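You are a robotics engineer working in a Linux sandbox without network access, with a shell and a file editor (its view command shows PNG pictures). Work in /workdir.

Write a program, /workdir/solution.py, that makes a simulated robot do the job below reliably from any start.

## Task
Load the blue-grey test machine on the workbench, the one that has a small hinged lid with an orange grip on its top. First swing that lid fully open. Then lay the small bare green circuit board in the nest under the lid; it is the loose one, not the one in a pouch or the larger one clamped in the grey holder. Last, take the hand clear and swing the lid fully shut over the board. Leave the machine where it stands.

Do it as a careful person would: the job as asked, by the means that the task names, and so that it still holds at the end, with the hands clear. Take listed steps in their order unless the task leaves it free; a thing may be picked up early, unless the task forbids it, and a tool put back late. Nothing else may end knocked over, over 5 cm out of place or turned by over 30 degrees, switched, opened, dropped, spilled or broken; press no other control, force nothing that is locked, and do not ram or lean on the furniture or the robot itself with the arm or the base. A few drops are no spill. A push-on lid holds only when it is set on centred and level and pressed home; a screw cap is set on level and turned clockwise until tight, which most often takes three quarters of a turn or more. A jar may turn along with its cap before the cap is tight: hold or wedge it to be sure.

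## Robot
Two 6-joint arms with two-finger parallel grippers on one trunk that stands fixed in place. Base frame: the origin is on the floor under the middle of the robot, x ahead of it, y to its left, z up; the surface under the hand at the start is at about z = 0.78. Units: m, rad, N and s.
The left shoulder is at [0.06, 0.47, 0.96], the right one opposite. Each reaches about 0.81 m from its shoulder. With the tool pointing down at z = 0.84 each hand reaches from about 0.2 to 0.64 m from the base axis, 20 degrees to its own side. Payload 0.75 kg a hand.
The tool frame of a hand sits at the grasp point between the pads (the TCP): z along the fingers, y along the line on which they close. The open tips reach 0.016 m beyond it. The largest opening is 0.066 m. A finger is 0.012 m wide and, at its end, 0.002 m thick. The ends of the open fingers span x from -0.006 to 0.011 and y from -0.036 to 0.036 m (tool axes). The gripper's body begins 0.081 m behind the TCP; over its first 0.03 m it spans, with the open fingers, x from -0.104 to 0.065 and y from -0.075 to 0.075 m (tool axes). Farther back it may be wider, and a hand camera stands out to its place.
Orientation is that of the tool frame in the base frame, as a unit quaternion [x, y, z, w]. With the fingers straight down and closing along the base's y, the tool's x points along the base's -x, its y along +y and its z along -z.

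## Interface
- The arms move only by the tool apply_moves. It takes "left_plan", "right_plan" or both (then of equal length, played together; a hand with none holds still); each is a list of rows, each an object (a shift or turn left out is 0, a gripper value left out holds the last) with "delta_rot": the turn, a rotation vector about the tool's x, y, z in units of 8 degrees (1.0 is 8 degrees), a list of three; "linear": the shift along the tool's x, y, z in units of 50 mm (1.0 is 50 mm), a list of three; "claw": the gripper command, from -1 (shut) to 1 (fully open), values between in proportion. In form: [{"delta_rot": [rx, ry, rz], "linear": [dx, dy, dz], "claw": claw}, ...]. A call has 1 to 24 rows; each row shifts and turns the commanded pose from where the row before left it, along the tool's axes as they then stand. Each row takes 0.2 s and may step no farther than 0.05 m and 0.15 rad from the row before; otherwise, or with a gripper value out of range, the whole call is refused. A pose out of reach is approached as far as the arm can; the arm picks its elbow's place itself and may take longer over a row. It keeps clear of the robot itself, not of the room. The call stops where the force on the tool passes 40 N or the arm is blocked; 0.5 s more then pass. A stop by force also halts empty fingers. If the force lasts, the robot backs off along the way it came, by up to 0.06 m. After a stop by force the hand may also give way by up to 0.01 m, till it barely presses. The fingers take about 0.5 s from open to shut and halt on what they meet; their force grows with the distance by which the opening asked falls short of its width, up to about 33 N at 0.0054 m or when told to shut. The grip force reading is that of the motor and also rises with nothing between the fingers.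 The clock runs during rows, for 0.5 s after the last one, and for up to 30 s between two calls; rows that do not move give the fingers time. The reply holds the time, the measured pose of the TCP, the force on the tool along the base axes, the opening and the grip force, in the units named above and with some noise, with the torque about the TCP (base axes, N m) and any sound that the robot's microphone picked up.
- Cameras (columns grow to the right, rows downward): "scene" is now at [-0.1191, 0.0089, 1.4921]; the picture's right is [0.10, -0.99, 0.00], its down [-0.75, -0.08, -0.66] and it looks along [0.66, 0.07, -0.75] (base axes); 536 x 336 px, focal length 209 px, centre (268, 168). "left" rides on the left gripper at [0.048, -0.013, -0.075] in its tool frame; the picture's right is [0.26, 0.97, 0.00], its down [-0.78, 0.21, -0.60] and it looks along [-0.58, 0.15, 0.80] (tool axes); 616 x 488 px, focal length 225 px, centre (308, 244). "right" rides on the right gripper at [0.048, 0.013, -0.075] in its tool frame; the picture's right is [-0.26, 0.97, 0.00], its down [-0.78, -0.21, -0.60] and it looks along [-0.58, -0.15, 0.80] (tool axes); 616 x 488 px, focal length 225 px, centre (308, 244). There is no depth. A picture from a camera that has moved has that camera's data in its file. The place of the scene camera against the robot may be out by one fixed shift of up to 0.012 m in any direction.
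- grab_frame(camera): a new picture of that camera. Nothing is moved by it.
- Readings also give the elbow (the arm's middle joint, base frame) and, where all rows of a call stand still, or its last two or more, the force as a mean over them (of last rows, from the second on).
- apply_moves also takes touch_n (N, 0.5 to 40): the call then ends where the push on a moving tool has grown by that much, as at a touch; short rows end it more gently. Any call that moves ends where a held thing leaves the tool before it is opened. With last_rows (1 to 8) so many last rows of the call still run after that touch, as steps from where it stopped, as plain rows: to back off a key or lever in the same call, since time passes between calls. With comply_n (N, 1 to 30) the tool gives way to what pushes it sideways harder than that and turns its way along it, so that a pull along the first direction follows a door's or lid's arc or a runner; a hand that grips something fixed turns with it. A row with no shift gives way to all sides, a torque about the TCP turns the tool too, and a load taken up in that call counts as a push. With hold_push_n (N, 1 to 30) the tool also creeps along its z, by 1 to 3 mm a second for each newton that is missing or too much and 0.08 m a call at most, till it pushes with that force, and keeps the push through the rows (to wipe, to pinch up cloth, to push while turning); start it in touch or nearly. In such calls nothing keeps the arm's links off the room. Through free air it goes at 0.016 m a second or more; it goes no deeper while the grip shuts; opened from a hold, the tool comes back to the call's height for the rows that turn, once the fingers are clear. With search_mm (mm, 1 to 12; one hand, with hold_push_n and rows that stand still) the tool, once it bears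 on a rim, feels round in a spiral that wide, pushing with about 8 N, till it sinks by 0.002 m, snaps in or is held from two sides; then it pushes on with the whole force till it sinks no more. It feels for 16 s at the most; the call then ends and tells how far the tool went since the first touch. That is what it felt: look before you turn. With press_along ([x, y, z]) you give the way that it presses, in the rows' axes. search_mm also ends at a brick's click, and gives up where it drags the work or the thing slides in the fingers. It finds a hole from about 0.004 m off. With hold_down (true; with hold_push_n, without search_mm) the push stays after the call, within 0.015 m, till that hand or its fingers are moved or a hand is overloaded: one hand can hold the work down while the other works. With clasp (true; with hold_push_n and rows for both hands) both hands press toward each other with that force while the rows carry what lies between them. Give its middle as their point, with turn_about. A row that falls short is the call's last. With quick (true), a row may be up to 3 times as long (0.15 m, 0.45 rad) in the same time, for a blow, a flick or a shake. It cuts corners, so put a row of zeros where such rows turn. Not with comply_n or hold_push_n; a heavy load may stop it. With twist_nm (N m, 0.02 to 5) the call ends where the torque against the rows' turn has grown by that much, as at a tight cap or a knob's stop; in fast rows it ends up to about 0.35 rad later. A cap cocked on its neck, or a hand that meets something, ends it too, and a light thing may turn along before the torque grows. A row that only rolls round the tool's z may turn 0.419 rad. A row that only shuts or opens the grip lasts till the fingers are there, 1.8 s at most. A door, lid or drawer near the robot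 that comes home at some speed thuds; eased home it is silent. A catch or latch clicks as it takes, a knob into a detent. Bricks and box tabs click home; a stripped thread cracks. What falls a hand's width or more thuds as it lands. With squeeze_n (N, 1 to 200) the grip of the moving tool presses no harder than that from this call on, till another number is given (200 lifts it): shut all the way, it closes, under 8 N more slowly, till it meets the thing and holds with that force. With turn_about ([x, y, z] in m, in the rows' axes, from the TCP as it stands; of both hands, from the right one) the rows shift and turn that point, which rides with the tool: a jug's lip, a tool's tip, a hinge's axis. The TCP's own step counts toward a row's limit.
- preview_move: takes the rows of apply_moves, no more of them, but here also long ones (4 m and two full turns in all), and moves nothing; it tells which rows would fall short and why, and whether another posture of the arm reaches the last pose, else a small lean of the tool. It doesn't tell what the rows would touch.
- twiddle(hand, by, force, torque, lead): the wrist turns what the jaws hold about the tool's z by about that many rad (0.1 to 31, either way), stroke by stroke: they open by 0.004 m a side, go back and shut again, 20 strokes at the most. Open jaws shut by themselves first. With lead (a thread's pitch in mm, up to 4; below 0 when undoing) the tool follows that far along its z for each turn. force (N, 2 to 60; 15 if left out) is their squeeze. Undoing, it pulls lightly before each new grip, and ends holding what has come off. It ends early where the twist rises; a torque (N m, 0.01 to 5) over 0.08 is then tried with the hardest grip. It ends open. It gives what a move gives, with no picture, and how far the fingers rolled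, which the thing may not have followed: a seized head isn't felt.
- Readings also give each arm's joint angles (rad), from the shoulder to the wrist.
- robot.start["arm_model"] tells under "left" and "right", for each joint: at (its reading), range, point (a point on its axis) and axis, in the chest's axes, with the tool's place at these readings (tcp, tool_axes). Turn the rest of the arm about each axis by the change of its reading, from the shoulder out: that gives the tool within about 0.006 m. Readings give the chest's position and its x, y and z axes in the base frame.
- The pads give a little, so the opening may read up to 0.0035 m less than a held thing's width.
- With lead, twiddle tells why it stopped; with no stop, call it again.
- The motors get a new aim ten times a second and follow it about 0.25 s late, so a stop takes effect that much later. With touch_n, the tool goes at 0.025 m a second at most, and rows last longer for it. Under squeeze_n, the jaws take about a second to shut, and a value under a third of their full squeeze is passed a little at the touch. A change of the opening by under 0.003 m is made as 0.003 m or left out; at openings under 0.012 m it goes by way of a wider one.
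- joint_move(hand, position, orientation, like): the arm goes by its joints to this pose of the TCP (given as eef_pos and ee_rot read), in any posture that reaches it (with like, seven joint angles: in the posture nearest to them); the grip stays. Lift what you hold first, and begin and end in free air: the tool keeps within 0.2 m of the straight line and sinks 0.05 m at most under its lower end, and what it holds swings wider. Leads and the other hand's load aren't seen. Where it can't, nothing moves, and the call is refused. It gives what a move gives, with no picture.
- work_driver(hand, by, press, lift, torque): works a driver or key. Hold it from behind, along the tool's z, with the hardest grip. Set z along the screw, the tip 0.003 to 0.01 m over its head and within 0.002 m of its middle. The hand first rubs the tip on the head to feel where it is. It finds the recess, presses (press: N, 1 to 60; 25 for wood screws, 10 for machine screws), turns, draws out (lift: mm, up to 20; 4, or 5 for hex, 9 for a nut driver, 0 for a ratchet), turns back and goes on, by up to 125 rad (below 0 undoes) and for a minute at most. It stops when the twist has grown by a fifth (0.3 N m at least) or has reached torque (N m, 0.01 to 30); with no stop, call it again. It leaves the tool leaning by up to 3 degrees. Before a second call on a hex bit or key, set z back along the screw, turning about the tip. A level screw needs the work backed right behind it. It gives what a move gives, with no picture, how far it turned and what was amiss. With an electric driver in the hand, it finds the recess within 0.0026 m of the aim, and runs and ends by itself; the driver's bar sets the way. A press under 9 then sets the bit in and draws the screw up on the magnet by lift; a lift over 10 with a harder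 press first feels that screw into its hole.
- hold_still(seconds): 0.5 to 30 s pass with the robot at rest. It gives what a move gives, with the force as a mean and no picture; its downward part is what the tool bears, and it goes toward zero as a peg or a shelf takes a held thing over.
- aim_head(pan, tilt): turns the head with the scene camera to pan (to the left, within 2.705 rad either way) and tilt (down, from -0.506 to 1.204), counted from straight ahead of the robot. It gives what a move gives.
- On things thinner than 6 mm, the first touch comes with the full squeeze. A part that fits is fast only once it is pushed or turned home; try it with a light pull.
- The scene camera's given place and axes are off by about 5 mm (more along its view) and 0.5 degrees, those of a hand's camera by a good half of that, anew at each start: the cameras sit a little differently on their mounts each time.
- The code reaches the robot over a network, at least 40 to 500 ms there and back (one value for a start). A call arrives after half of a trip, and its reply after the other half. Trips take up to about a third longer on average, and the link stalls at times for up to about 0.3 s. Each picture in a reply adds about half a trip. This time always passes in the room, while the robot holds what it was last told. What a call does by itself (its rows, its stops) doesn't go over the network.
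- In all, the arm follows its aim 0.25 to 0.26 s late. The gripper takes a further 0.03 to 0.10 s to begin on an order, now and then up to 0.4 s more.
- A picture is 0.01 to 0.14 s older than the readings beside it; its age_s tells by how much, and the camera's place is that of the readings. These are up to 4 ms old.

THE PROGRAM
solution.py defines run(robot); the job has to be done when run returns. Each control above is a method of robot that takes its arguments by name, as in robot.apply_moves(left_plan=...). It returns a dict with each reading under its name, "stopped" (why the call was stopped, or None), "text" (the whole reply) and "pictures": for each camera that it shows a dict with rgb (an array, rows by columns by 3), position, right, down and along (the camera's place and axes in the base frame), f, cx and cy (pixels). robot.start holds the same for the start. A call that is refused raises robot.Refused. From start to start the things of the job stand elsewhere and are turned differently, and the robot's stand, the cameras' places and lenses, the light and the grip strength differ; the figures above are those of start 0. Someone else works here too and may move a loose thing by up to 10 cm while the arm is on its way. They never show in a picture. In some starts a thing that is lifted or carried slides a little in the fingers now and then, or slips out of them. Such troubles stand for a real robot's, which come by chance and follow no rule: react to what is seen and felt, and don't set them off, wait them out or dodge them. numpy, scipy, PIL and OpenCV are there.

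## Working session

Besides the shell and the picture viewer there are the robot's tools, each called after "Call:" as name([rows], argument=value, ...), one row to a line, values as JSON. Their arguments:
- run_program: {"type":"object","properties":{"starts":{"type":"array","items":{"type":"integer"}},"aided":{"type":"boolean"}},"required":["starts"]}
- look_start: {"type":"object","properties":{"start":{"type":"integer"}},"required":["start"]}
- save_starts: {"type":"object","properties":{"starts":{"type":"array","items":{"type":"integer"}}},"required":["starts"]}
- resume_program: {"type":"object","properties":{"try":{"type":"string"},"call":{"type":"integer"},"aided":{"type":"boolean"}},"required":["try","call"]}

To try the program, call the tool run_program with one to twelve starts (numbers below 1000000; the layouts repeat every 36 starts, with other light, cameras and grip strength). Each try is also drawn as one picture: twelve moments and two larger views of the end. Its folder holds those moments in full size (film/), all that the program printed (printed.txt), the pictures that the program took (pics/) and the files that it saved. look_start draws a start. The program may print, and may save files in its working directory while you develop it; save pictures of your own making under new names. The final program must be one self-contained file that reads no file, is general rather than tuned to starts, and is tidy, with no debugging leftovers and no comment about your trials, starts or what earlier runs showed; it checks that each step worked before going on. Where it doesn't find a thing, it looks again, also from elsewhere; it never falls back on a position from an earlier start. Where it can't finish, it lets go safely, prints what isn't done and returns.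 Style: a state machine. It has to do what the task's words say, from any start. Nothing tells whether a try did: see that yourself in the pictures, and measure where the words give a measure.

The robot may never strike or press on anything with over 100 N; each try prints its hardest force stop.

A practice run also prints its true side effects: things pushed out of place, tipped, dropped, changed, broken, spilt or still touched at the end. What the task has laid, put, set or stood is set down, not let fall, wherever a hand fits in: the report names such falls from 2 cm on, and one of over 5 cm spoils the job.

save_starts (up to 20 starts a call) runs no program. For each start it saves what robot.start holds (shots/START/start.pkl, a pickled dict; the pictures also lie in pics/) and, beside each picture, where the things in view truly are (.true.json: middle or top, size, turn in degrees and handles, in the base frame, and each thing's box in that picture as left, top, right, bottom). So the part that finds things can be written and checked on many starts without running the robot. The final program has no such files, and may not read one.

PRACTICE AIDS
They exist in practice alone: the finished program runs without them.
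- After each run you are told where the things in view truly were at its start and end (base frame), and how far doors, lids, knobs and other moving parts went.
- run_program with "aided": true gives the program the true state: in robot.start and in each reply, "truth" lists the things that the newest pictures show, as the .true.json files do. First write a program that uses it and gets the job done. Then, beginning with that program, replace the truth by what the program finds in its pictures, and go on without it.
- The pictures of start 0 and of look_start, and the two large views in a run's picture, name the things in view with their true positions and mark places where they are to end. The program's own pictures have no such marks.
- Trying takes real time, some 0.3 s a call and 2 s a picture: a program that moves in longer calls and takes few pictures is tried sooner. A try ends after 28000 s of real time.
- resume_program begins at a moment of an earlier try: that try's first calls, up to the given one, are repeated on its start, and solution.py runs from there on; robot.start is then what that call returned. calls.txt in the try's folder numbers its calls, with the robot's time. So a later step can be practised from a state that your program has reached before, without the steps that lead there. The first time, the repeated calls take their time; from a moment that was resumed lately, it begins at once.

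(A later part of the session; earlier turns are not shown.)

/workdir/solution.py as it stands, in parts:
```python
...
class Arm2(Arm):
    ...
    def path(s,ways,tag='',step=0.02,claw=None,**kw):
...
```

```bash
cd /workdir
cat > dev/core.py <<'EOF'
"""Load the test machine: open its lid, lay the loose green board in the nest, shut the lid.

The arms' readings are off by millimetres and degrees, so every close step is steered by sight:
the outlines of the machine, the board and the fingers are fitted to the hand cameras' pictures,
and each fit corrects that arm's idea of where its fingertips truly are.
"""
import itertools

import cv2
import numpy as np
from numpy.linalg import inv, norm
from scipy.spatial import ConvexHull
from scipy.spatial.transform import Rotation

MM = 1e-3
DEG = np.pi / 180
BENCH_Z = 0.78


# ---------------------------------------------------------------------------- rigid motions

def pose(position=(0, 0, 0), rotation=np.eye(3)):
    matrix = np.eye(4)
    matrix[:3, :3], matrix[:3, 3] = rotation, position
    return matrix


def twist(six):
    """The pose made of a shift and a rotation vector."""
    return pose(six[:3], Rotation.from_rotvec(six[3:6]).as_matrix())


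def untwist(matrix):
    return np.r_[matrix[:3, 3], Rotation.from_matrix(matrix[:3, :3]).as_rotvec()]


def flat(x, y, z, yaw=0.0):
    return twist([x, y, z, 0, 0, yaw])


def raised(matrix, height):
    return pose((0, 0, height)) @ matrix


def apply(matrix, points):
    return np.asarray(points) @ matrix[:3, :3].T + matrix[:3, 3]


def yaw_of(matrix):
    return np.arctan2(matrix[1, 0], matrix[0, 0])


def tilt_of(matrix):
    return np.arccos(np.clip(matrix[2, 2], -1, 1))


def half_turn(angle):
    """The angle brought within a quarter turn of zero by half turns."""
    return (angle + np.pi / 2) % np.pi - np.pi / 2


def gap(goal, now):
    """Shift and rotation vector from one pose to another, in the outer frame's axes."""
    turn = Rotation.from_matrix(goal[:3, :3] @ now[:3, :3].T).as_rotvec()
    return np.r_[goal[:3, 3] - now[:3, 3], turn]


def nudged(matrix, six):
    return pose(matrix[:3, 3] + six[:3], Rotation.from_rotvec(six[3:]).as_matrix() @ matrix[:3, :3])


def hand_pose(point, heading, pitch):
    """Fingertips at a point, closing level, leaning from straight down toward a heading."""
    return pose(point, Rotation.from_euler("ZY", [heading, np.pi - pitch]).as_matrix())


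def backed(hand, distance):
    return hand @ pose((0, 0, -distance))


def slopes(function, count):
    """Value and numerical derivative of a function at zero."""
    value = function(np.zeros(count))
    return value, np.column_stack([(function(1e-5 * e) - value) / 1e-5 for e in np.eye(count)])


# ---------------------------------------------------------------------------- shapes

class Solid:
    """A convex part with a shade, given by its corners in millimetres."""

    def __init__(self, shade, corners):
        self.shade = shade
        self.corners = np.array(corners, float) * MM
        hull = ConvexHull(self.corners)
        self.faces = hull.equations
        self.planes = np.unique(hull.equations.round(7), axis=0)
        self.edges = np.array([(i, j, *np.delete(hull.simplices[i], k))
                               for i, row in enumerate(hull.neighbors)
                               for k, j in enumerate(row) if i < j])

    def outline(self, eye, spacing):
        """Points on the silhouette seen from the eye, and its direction at each."""
        facing = self.faces[:, :3] @ eye + self.faces[:, 3] > 0
        rim = self.edges[facing[self.edges[:, 0]] != facing[self.edges[:, 1]]]
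        rows = [np.zeros((0, 6))]
        for a, b in zip(self.corners[rim[:, 2]], self.corners[rim[:, 3]]):
            count = int(norm(b - a) / spacing + 0.7)
            rows += [np.r_[a + (b - a) * (i + 0.5) / count, b - a] for i in range(count)]
        return np.hsplit(np.vstack(rows), 2)

    def depths(self, place, rays):
        """How far along each camera ray the part, at this place in the camera's frame, is hit."""
        rise = rays @ place[:3, :3] @ self.planes[:, :3].T
        height = self.planes[:, :3] @ inv(place)[:3, 3] + self.planes[:, 3]
        reach = -height / np.where(np.abs(rise) < 1e-12, 1e-12, rise)
        enter = np.where(rise < 0, reach, 0).max(1)
        leave = np.where(rise >= 0, reach, np.inf).min(1)
        return np.where(enter < leave, enter, np.inf)


def box(shade, xs, ys, zs, radius=0.0):
    low, high = np.array([xs, ys, zs], float).T
    signs = np.array(list(itertools.product((0, 1), repeat=3)))
    round_off = signs[1:] / norm(signs[1:], axis=1)[:, None] * radius
    corners = [np.where(s, high - radius, low + radius) + round_off * (2 * s - 1) for s in signs]
    return Solid(shade, np.unique(np.vstack(corners), axis=0))


def cylinder(shade, x, y, radius, zs):
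    return Solid(shade, [(x + radius * np.cos(a), y + radius * np.sin(a), z)
                         for z in zs for a in np.arange(20) * np.pi / 10])


# The machine's frame: on the bench under its middle, x toward its display, y toward its nest.
MACHINE = [
    box("blue", (-75, 75), (-95, 95), (0.5, 34), 3.5),
    box("light", (41, 75), (-95, 95), (25, 76), 4),
    box("black", (40.6, 42), (-82, 1), (43.2, 66.4)),
    box("dark", (-57, 13), (27.5, 76.5), (30, 41), 1.5),
    box("dark", (14.5, 22.5), (23.4, 28.5), (33, 63.6)),
    box("dark", (14.5, 22.5), (75.5, 80.6), (33, 63.6)),
    cylinder("dark", 0, -22, 11.3, (33, 49.5)),
    cylinder("other", 0, -72, 7, (33, 58)),
    *[cylinder("ring", -52, y, 8.7, (33, 37.8)) for y in (-18, -58)],
    *[cylinder("black", -52, y, 6.5, (37, 38)) for y in (-18, -58)],
]
DECK_Z = 34 * MM
DECK_HALF = np.array([75, 95]) * MM
NEST = pose(np.array([-22, 52, 37]) * MM)
NEST_HALF = np.array([32, 22]) * MM
HINGE = np.array([19, 52, 60]) * MM

# The lid's frame: on the hinge, with the machine's axes while the lid is shut.
LID = [
    box("orange", (-81, -73.2), (-15, 15), (2.5, 16.4), 1.5),
    box("clear", (-80, 0), (-22, 22), (-1.5, 1.5)),
    box("dark", (-79.7, -76.5), (-19.6, 19.6), (-17, -1.5)),
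    box("white", (-64.5, -18), (-16, 16), (-17.4, -12), 1),
]
LID_OPEN = 95 * DEG
GRIP_POINT = np.array([-77.5, 0, 11.5]) * MM
GRIP_WIDTH = 30 * MM

# The board's frame: under its middle, x along its length.
BOARD = [box("green", (-21, 21), (-11, 11), (1.2, 1.6))]
BOARD_SIZE = np.array([42, 22]) * MM

# The hand's frame: between the ends of the fingers, with the tool's axes.
TIP = pose(np.array([3.6, 0, 16.9]) * MM)
TIP_HALF_WIDTH = 5.2 * MM
FINGER_EDGES = np.array([[(-5.2, 0.2, 0), (-24.8, 5.4, -56.9)],
                         [(-5.2, 0.2, 0), (5.2, 0.2, 0)],
                         [(5.2, 0.2, 0), (10.9, 15.2, -30.9)]]) * MM
FINGER_BULK = np.array([(-7, -2, 2), (7, -2, 2), (-7, 3, 2), (7, 3, 2), (13, 17, -31), (13, 0, -31),
                        (24, 38, -52), (24, 1, -52), (-28, 3, -57), (-28, 38, -57),
                        (-34, 3, -82), (-34, 42, -82), (24, 42, -82), (24, 3, -82)])
FINGERS = {side: Solid("finger", FINGER_BULK * (1, side, 1)) for side in (1, -1)}
FULL_OPENING = 0.066

# How the tones (brightness, blue against red, green) fall from a shade to the one behind it.
CONTRAST = {
    ("blue", "bench"): (0, 1, 0), ("light", "bench"): (0, 1.3, 0),
    ("black", "light"): (-0.5, 0, 0), ("black", "ring"): (-0.5, 0, 0),
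    ("dark", "blue"): (-0.6, -0.8, 0), ("dark", "light"): (-0.7, 0, 0),
    ("dark", "bench"): (-0.5, 0.5, 0), ("dark", "clear"): (-0.5, 0, 0),
    ("white", "dark"): (0.5, 0, 0),
    **{("orange", behind): (0, -0.6, 0)
       for behind in ("blue", "bench", "clear", "light", "dark", "white")},
    ("green", "bench"): (0, 0, 2),
}


def lid_pose(angle):
    return twist([*HINGE, 0, angle, 0])


# ---------------------------------------------------------------------------- pictures

def tones(rgb):
    red, green, blue = np.moveaxis(rgb, -1, 0) + 12
    return np.stack([np.log((red + green + blue) / 3), np.log(blue / red),
                     np.log(green * green / (red * blue)) / 2], -1)


def sample(image, pixels):
    pixels = pixels.astype(np.float32)
    return cv2.remap(image, pixels[..., 0], pixels[..., 1], cv2.INTER_LINEAR,
                     borderMode=cv2.BORDER_REPLICATE)


class Picture:
    """A camera's picture, with the camera's pose and the fingers that stand in its view."""

    def __init__(self, data):
        self.rgb = cv2.GaussianBlur(data["rgb"].astype(np.float32), (0, 0), 0.7)
        self.focal = data["f"]
        self.centre = np.array([data["cx"], data["cy"]]) - 0.5
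        self.size = np.array(self.rgb.shape[1::-1])
        axes = np.column_stack([data["right"], data["down"], data["along"]])
        self.camera = pose(data["position"], Rotation.from_matrix(axes).as_matrix())
        self.fingers = []

    def project(self, points):
        return self.centre + self.focal * points[..., :2] / np.maximum(points[..., 2:], 1e-3)

    def rays(self, pixels):
        return np.column_stack([(pixels - self.centre) / self.focal, np.ones(len(pixels))])

    def contains(self, pixels):
        return ((pixels > 4) & (pixels < self.size - 5)).all(-1)

    def find_edges(self, pixels, normals, contrast, reach):
        """Where along each normal the expected step in tone lies, and how strong it is."""
        steps = np.arange(-reach - 2.5, reach + 2.51, 0.5)
        line = pixels[:, None] + steps[:, None] * normals[:, None]
        across = (normals[:, ::-1] * (1, -1))[:, None]
        profile = sum(sample(self.rgb, line + k * across) for k in (-1, 0, 1)) / 3
        level = (tones(profile) * contrast[:, None]).sum(-1)
        fall, offsets = (level[:, :-6] - level[:, 6:])[:, 2:-2], steps[5:-5]
        best = (fall * np.exp(-0.5 * (offsets / (1.2 * reach)) ** 2)).argmax(1)
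        rows = np.arange(len(best))
        window = profile[rows[:, None], best[:, None] + np.arange(11)]
        change = window[:, :2].mean(1) - window[:, -2:].mean(1)
        slope = np.maximum((-np.diff(window, axis=1) * change[:, None]).sum(-1), 0) ** 2 + 1e-9
        offset = offsets[best] + slope @ (np.arange(10) / 2 - 2.25) / slope.sum(1)
        peaked = (best > 0) & (best < len(offsets) - 1)
        return pixels + offset[:, None] * normals, fall[rows, best] * peaked

    def plan_view(self, xs, ys, height):
        """Tones over a level grid, and where on it the picture shows more than the fingers."""
        grid = np.stack([*np.meshgrid(xs, ys), np.full((len(ys), len(xs)), height)], -1)
        points = apply(inv(self.camera), grid)
        pixels = self.project(points)
        free = np.ones(self.rgb.shape[:2], np.float32)
        for solid, place in self.fingers:
            corners = self.project(apply(place, solid.corners)).clip(-5000, 5000)
            cv2.fillConvexPoly(free, cv2.convexHull(corners.astype(np.int32)), 0)
        shown = (points[..., 2] > 0.02) & self.contains(pixels) & (sample(free, pixels) > 0.5)
        return tones(sample(self.rgb, pixels)), shown


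class Outline:
    """The points of a thing's outline that a picture should show."""

    def __init__(self, picture, fixed, hinged, place, angle, spacing):
        parts = [(s, place) for s in fixed] + [(s, place @ lid_pose(angle)) for s in hinged]
        rows = []
        for index, (solid, where) in enumerate(parts):
            points, directions = solid.outline(inv(where)[:3, 3], spacing)
            seen = apply(where, points)
            normals = np.cross(seen, directions @ where[:3, :3].T)
            normals *= -np.sign(normals @ apply(where, solid.corners.mean(0)))[:, None]
            normals = normals[:, :2] / (norm(normals[:, :2], axis=1)[:, None] + 1e-15)
            keep = (seen[:, 2] > 0.02) & picture.contains(picture.project(seen))
            rows.append(np.column_stack([np.full(len(points), index), points, seen, normals])[keep])
        owner, points, seen, normals = np.hsplit(np.vstack(rows), (1, 4, 7))
        owner, pixels = owner[:, 0].astype(int), picture.project(seen)
        parts += picture.fingers

        def depths(offset):
            rays = picture.rays(pixels + offset * normals)
            return np.array([solid.depths(where, rays) for solid, where in parts]
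                            + [np.full(len(rays), 99.0)])

        shades = [solid.shade for solid, _ in parts] + ["bench"]
        beside, behind = depths(0.3), depths(2.0).argmin(0)
        contrast = np.array([CONTRAST.get((shades[a], shades[b]), (0, 0, 0))
                             for a, b in zip(owner, behind)], float).reshape(-1, 3)
        keep = (contrast.any(1) & (depths(-0.5).argmin(0) == owner)
                & (beside.argmin(0) == behind) & (beside.min(0) > 0.99 * seen[:, 2]))
        self.points, self.pixels, self.normals = points[keep], pixels[keep], normals[keep]
        self.contrast, self.owner = contrast[keep], owner[keep]
        self.hinged = self.owner >= len(fixed)

    def placed(self, angle):
        return np.where(self.hinged[:, None], apply(lid_pose(angle), self.points), self.points)

    def match(self, image, pixels, width):
        """How well each point, put at these pixels, lies on a step of the right kind."""
        step = width * self.normals
        fall = sample(image, pixels - step) - sample(image, pixels + step)
        return (fall * self.contrast).sum(-1).clip(-0.2, 0.5)


class Fit:
    """A thing's pose in a camera's frame, from a guess with a covariance in the thing's frame."""

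    def __init__(self, picture, fixed, guess, doubt, hinged=(), angle=0.0, angle_doubt=1e-3):
        self.picture, self.fixed, self.hinged = picture, fixed, hinged
        self.guess, self.place, self.angle = guess, guess, angle
        self.doubt = self.left_doubt = doubt
        self.spacing = 3 * MM if hinged else 1.2 * MM
        self.share, self.count = 0.0, 0
        self.search()
        self.refine(angle, angle_doubt)

    def outline(self, spacing):
        return Outline(self.picture, self.fixed, self.hinged, self.place, self.angle, spacing)

    def search(self):
        """Try random poses, ever closer round the best so far."""
        random = np.random.default_rng(0)
        for width, scale in ((5, 1.2), (3, 0.45), (2, 0.15)):
            outline = self.outline(1.7 * self.spacing)
            if len(outline.points) < 10:
                return
            points = outline.placed(self.angle)
            width = min(width, self.picture.focal * 40 * MM / norm(self.place[:3, 3]) / 6 + 0.5)
            moves = random.normal(size=(2500, 6)) @ np.linalg.cholesky(self.doubt).T * scale
            moves[0] = 0
            moved = points @ Rotation.from_rotvec(moves[:, 3:]).as_matrix().transpose(0, 2, 1)
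            pixels = self.picture.project(apply(self.place, moved + moves[:, None, :3]))
            image = tones(cv2.GaussianBlur(self.picture.rgb, (0, 0), 0.5 * width))
            score = (outline.match(image, pixels, width) * self.picture.contains(pixels)).mean(1)
            self.place = self.place @ twist(moves[score.argmax()])

    def refine(self, angle, angle_doubt):
        """Pull the outline onto the nearest edges by robust least squares."""
        prior = np.diag([0.0] * 6 + [angle_doubt ** -2])
        prior[:6, :6] = inv(self.doubt)
        for reach in (7, 4.5, 3, 2.5):
            outline = self.outline(self.spacing)
            self.count = len(outline.points)
            if self.count < 10:
                self.share = 0.0
                return
            edges, strength = self.picture.find_edges(outline.pixels, outline.normals,
                                                      outline.contrast, reach)

            def misses(x):
                points = apply(self.place @ twist(x), outline.placed(self.angle + x[6]))
                return ((self.picture.project(points) - edges) * outline.normals).sum(1)

            for _ in range(4):
                miss, jacobian = slopes(misses, 7)
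                weight = (strength > 0.12) * np.minimum(strength / 0.4, 1)
                weight /= (1 + (miss / max(0.6, reach / 4)) ** 2) ** 1.5
                strayed = np.r_[untwist(inv(self.guess) @ self.place), self.angle - angle]
                information = jacobian.T @ (weight[:, None] * jacobian) + prior
                step = -np.linalg.solve(information, jacobian.T @ (weight * miss) + prior @ strayed)
                self.place, self.angle = self.place @ twist(step), self.angle + step[6]
            self.left_doubt = inv(information)[:6, :6]
            self.share = np.mean((strength > 0.12) & (np.abs(miss) < 1.2))


def likeliest_lid_angle(picture, place):
    """The angle at which the lid's outline best matches the picture."""
    image = tones(picture.rgb)
    angles = np.linspace(0, LID_OPEN, 39)
    scores = []
    for angle in angles:
        outline = Outline(picture, MACHINE, LID, place, angle, 3 * MM)
        lid = outline.hinged
        scores.append(outline.match(image, outline.pixels[None], 2.0)[0, lid].sum() / (lid.sum() + 10)
                      if lid.any() else 0.0)
    return angles[np.argmax(scores)]


def fit_mount(views, mount):
    """The camera's true pose in the hand's frame, from the edges of the open fingers."""
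    doubt = np.array([2, 2, 3, 3, 3, 3]) * MM
    along = [np.linspace(*span) for span in ((0.04, 0.9, 16), (0.2, 0.8, 5), (0.08, 0.9, 14))]
    finger = np.vstack([np.hstack([a + (b - a) * t[:, None], np.tile(b - a, (len(t), 1))])
                        for (a, b), t in zip(FINGER_EDGES, along)])
    shift = np.zeros(6)
    for reach in (22, 16, 10, 6, 4, 3):
        found = []
        for (picture, opening), side in itertools.product(views, (1, -1)):
            points = (finger[:, :3] + (0, opening / 2, 0)) * (1, side, 1)
            middle = np.array([0, side * (opening / 2 + 2 * MM), -14 * MM])
            to_camera = inv(mount @ twist(shift))
            pixels = picture.project(apply(to_camera, points))
            ahead = picture.project(apply(to_camera, points + 0.01 * finger[:, 3:] * (1, side, 1)))
            normals = (ahead - pixels)[:, ::-1] * (1, -1) / norm(ahead - pixels, axis=1)[:, None]
            outward = pixels - picture.project(apply(to_camera, middle))
            normals *= np.sign((outward * normals).sum(1))[:, None]
            edges, strength = picture.find_edges(pixels, normals,
                                                 np.tile((-1, 0, 0), (len(pixels), 1)), reach)
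            good = (strength > 0.25) & picture.contains(pixels)
            found.append((picture, points[good], edges[good], normals[good]))

        def misses(x):
            to_camera = inv(mount @ twist(shift + x))
            return np.concatenate([((picture.project(apply(to_camera, p)) - e) * n).sum(1)
                                   for picture, p, e, n in found])

        scale = max(0.4, reach / 5)
        for _ in range(4):
            miss, jacobian = slopes(misses, 6)
            weight = 1 / (scale ** 2 + miss ** 2) / len(views)
            shift -= np.linalg.solve(jacobian.T @ (weight[:, None] * jacobian) + np.diag(doubt ** -2),
                                     jacobian.T @ (weight * miss) + shift / doubt ** 2)
    return mount @ twist(shift), np.sum(np.abs(miss) < 0.7) / (2 * len(finger) * len(views))


# ---------------------------------------------------------------------------- searching

def rectangles(field, shown, xs, ys, size, band, yaws, count):
    """Places (score, x, y, yaw) where a rectangle stands out from its surround on all sides."""
    cell = xs[1] - xs[0]
    half = int((np.hypot(*size) / 2 + band) / cell) + 1
    x, y = np.meshgrid(*[np.arange(-half, half + 1) * cell] * 2)
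    weights = shown.astype(np.float32)

    def mean_over(patch):
        kernel = patch.astype(np.float32) / patch.sum()
        seen = cv2.filter2D(weights, -1, kernel, borderType=cv2.BORDER_CONSTANT)
        total = cv2.filter2D(field * weights, -1, kernel, borderType=cv2.BORDER_CONSTANT)
        return np.where(seen > 0.3, total / np.maximum(seen, 0.3), np.nan)

    scores = []
    for yaw in yaws:
        u, v = x * np.cos(yaw) + y * np.sin(yaw), y * np.cos(yaw) - x * np.sin(yaw)
        inside = (np.abs(u) < size[0] / 2) & (np.abs(v) < size[1] / 2)
        sides = []
        for out, across, length, width in ((u, v, *size), (-u, v, *size),
                                           (v, u, *size[::-1]), (-v, u, *size[::-1])):
            beyond = out - length / 2
            outer = (beyond > 0) & (beyond < band) & (np.abs(across) < width / 2)
            sides.append(mean_over(inside & (beyond > -band)) - mean_over(outer))
        sides = np.nan_to_num(sides)
        scores.append((sides.min(0) + sides.mean(0)) / 2)
    best, turn = np.max(scores, 0), np.argmax(scores, 0)
    found = []
    for _ in range(count):
        row, column = np.unravel_index(best.argmax(), best.shape)
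        found.append((best[row, column], xs[column], ys[row], yaws[turn[row, column]]))
        best[np.hypot(xs - xs[column], (ys - ys[row])[:, None]) < 0.8 * max(size)] = -np.inf
    return found


def find_machine(picture):
    """The machine's pose from one whole picture, or None."""
    xs, ys = np.arange(0.1, 0.9, 0.005), np.arange(-0.7, 0.7, 0.005)
    plan, shown = picture.plan_view(xs, ys, BENCH_Z + DECK_Z / 2)
    doubt = np.diag(np.array([12 * MM, 8 * MM, 3 * MM, 0.4 * DEG, 0.4 * DEG, 4 * DEG]) ** 2)
    fits = []
    for _, x, y, yaw in rectangles(plan[..., 1], shown, xs, ys, (0.15, 0.2), 0.03,
                                   np.arange(-60, 61, 10) * DEG, 3):
        fit = Fit(picture, MACHINE, inv(picture.camera) @ flat(x, y, BENCH_Z, yaw), doubt, LID)
        if fit.count > 100 and fit.share > 0.5:
            fits.append(fit)
    if not fits:
        return None
    place = picture.camera @ max(fits, key=lambda fit: fit.share).place
    return flat(*place[:2, 3], BENCH_Z, yaw_of(place))


def in_pouch(picture, board):
    """Whether a pouch's yellow label lies just beyond an end of this board."""
    steps = np.arange(-0.06, 0.06, 0.002)
    plan, shown = picture.plan_view(board[0, 3] + steps, board[1, 3] + steps, board[2, 3])
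    yellow = plan[..., 2] - plan[..., 1] / 2
    yellow[plan[..., 2] + plan[..., 1] / 2 > 0.15] = 0
    x, y = np.meshgrid(steps, steps)
    u, v = x * board[0, 0] + y * board[1, 0], x * board[0, 1] + y * board[1, 1]
    labels = [shown & (np.abs(u - at * MM) < 5 * MM) & (np.abs(v) < 14 * MM)
              for at in (-37, -34, -31, -28, 28, 31, 34, 37)]
    levels = [np.median(yellow[label]) for label in labels if label.sum() > 20]
    return bool(levels) and max(levels) - np.median(yellow[shown]) > 0.2


def find_boards(picture, xs, ys, height):
    """Bare green boards of the right size lying at this height: (score, pose), best first."""
    plan, shown = picture.plan_view(xs, ys, height)
    green = plan[..., 2] - np.maximum(-0.8 - plan[..., 1], 0) - np.maximum(plan[..., 1] - 0.3, 0)
    found = [(score, flat(x, y, height, yaw)) for score, x, y, yaw in
             rectangles(green.clip(-0.2, 0.35), shown, xs, ys, BOARD_SIZE, 0.007,
                        np.arange(-90, 90, 12) * DEG, 6)]
    return [(score, board) for score, board in found if score > 0.025 and not in_pouch(picture, board)]
EOF
cat > dev/t2.py <<'EOF'
import sys,time,pickle,json; sys.path.insert(0,'dev')
import core; from core import *
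np.set_printoptions(precision=3,suppress=True,linewidth=150)
for s in range(36):
    d=pickle.load(open(f'shots/{s}/start.pkl','rb')); th={}
    for c in ('scene','right'): th.update({t['name']:t for t in json.load(open(f'shots/{s}/pics/000_{c}.true.json'))['things']})
    pic=Picture(d['pictures']['scene']); t=time.time(); M=find_machine(pic); t1=time.time()-t
    out=f"{s} "+(f"{((M[:2,3]-th['module tester']['centre'][:2])*1000).round(0)} {yaw_of(M)/DEG:.1f}" if M is not None else 'NONE')+f" {t1:.1f}s |"
    b=np.array(th['radio module']['centre'][:2]); t=time.time()
    for sc,B in find_boards(pic,np.arange(0.15,0.7,0.002),np.arange(-0.6,0.4,0.002),0.78)[:4]:
        e=norm(B[:2,3]-b); out+=f" {sc:.3f}"+(f"* e{e*1000:.0f} y{half_turn(yaw_of(B)-(th['radio module']['yaw']+90)*DEG)/DEG:.0f}" if e<0.03 else f"@{B[0,3]:.2f},{B[1,3]:.2f}")
    print(out,f'{time.time()-t:.1f}s')
EOF
python3 dev/t2.py
```

```text
0 [4. 1.] 0.0 1.8s | 0.080* e2 y10 0.077@0.59,-0.23 0.072@0.59,-0.32 0.054@0.62,-0.55 2.1s
1 [9. 2.] 0.4 1.7s | 0.064* e12 y-7 0.053@0.68,-0.54 0.048@0.68,-0.50 0.046@0.65,-0.18 2.0s
2 [6. 3.] 0.2 1.9s | 0.096* e4 y10 0.076@0.59,-0.26 0.064@0.58,-0.18 0.059@0.61,-0.49 2.2s
3 [-3. -7.] 0.3 1.9s | 0.082* e10 y4 0.077@0.65,0.32 0.057@0.59,-0.19 0.054@0.61,-0.51 2.4s
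4 [8. 6.] 0.1 2.0s | 0.092@0.60,-0.32 0.086@0.60,-0.23 0.081* e11 y5 0.059@0.63,-0.55 2.4s
5 [ 1. -2.] 0.2 2.0s | 0.113@0.58,-0.22 0.106@0.58,-0.13 0.091* e4 y-7 0.063@0.61,-0.44 2.3s
6 [7. 2.] 0.0 2.2s | 0.067* e6 y7 0.051@0.67,-0.49 0.046@0.64,-0.18 0.046@0.67,-0.53 2.3s
7 [-7.  1.] -0.2 2.0s | 0.073@0.64,0.32 0.056@0.60,-0.49 0.055@0.60,-0.52 0.053@0.57,-0.18 2.3s
8 [ 1. -6.] -0.6 2.0s | 0.074* e8 y-7 0.061@0.58,-0.23 0.057@0.66,0.36 0.053@0.60,-0.45 2.3s
9 [13.  0.] 0.3 2.0s | 0.064@0.67,0.32 0.056@0.60,-0.27 0.051@0.60,-0.18 0.050* e17 y4 2.2s
10 [ 2. -5.] -0.9 1.9s | 0.067* e9 y10 0.060@0.58,-0.19 0.057@0.60,-0.50 0.057@0.60,-0.53 2.2s
11 [ 4. -3.] 0.9 2.1s | 0.099@0.60,-0.27 0.087* e14 y-2 0.076@0.60,-0.19 0.056@0.63,-0.50 2.2s
12 [-5.  6.] -0.6 2.1s | 0.081* e12 y-5 0.067@0.65,0.37 0.060@0.60,-0.43 0.057@0.60,-0.47 2.2s
13 [-1. -9.] 0.4 2.1s | 0.071* e8 y5 0.051@0.61,-0.55 0.040@0.61,-0.59 0.038@0.23,0.27 2.3s
14 [15. -2.] 0.1 2.0s | 0.055@0.66,-0.19 0.055* e15 y9 0.052@0.68,-0.53 0.048@0.68,-0.50 2.2s
15 [-6. -7.] -0.6 2.1s | 0.059* e14 y-1 0.050@0.66,-0.51 0.043@0.64,-0.19 0.043@0.66,-0.55 2.4s
16 [2. 2.] -0.0 2.0s | 0.091* e2 y1 0.084@0.59,-0.18 0.084@0.59,-0.27 0.078@0.66,0.32 2.3s
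17 [-7. -0.] -0.0 2.0s | 0.089* e10 y2 0.057@0.65,-0.49 0.055@0.65,-0.52 0.045@0.56,-0.05 2.4s
18 [ 9. -2.] -0.1 2.1s | 0.053@0.59,-0.08 0.052* e12 y14 0.050@0.65,-0.23 0.049@0.64,-0.32 2.3s
19 [-2.  6.] 0.0 2.0s | 0.083* e6 y5 0.067@0.64,-0.18 0.058@0.64,-0.26 0.055@0.66,-0.49 2.4s
20 [12. -5.] 0.2 2.0s | 0.072@0.67,0.25 0.053* e9 y-5 0.049@0.60,-0.24 0.044@0.63,-0.55 2.3s
21 [-2. -4.] 0.2 2.0s | 0.065* e9 y8 0.057@0.61,-0.51 0.054@0.61,-0.54 0.053@0.59,-0.28 2.3s
22 [-9.  3.] -0.1 2.0s | 0.073@0.69,0.18 0.069* e9 y1 0.065@0.57,-0.18 0.064@0.57,-0.27 2.5s
23 [-1. -6.] -0.3 2.1s | 0.088* e9 y10 0.053@0.61,-0.51 0.048@0.61,-0.54 0.034@0.56,0.13 2.4s
24 [-3.  6.] -0.0 2.1s | 0.092@0.59,-0.22 0.073* e5 y3 0.062@0.62,-0.45 0.061@0.67,0.38 2.3s
25 [5. 0.] -0.3 2.0s | 0.108* e3 y3 0.080@0.58,-0.18 0.056@0.58,-0.28 0.052@0.61,-0.53 2.4s
26 [-5. 10.] -0.1 2.1s | 0.086@0.58,-0.26 0.080@0.58,-0.17 0.072* e10 y6 0.061@0.60,-0.48 2.3s
27 [7. 6.] -0.2 2.0s | 0.104* e10 y10 0.085@0.58,-0.31 0.077@0.58,-0.22 0.057@0.61,-0.53 2.4s
28 [6. 3.] -0.4 2.0s | 0.085@0.58,-0.27 0.071@0.58,-0.18 0.069* e7 y13 0.055@0.61,-0.49 2.3s
29 [ -1. -11.] 0.3 2.1s | 0.069* e13 y0 0.061@0.59,-0.24 0.058@0.59,-0.33 0.053@0.62,-0.56 2.2s
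30 [12.  5.] -0.6 2.2s | 0.080@0.60,-0.18 0.073* e13 y1 0.061@0.60,-0.27 0.061@0.68,0.33 2.4s
31 [ 4. -7.] -0.0 2.1s | 0.099@0.59,-0.33 0.096@0.59,-0.24 0.082* e11 y5 0.059@0.62,-0.56 2.4s
32 [-14.   5.] -0.4 2.1s | 0.096@0.69,0.18 0.072@0.63,0.31 0.069@0.56,-0.17 0.066* e21 y4 2.4s
33 [ 9. -4.] -0.4 2.0s | 0.056* e13 y12 0.052@0.63,-0.54 0.052@0.63,-0.51 0.049@0.68,0.31 2.3s
34 [5. 6.] 0.5 2.1s | 0.086* e9 y9 0.080@0.59,-0.31 0.075@0.59,-0.22 0.059@0.65,0.26 2.4s
35 [-14.  -8.] -0.1 2.1s | 0.062* e20 y18 0.059@0.56,-0.19 0.054@0.59,-0.50 0.049@0.59,-0.53 2.4s
```

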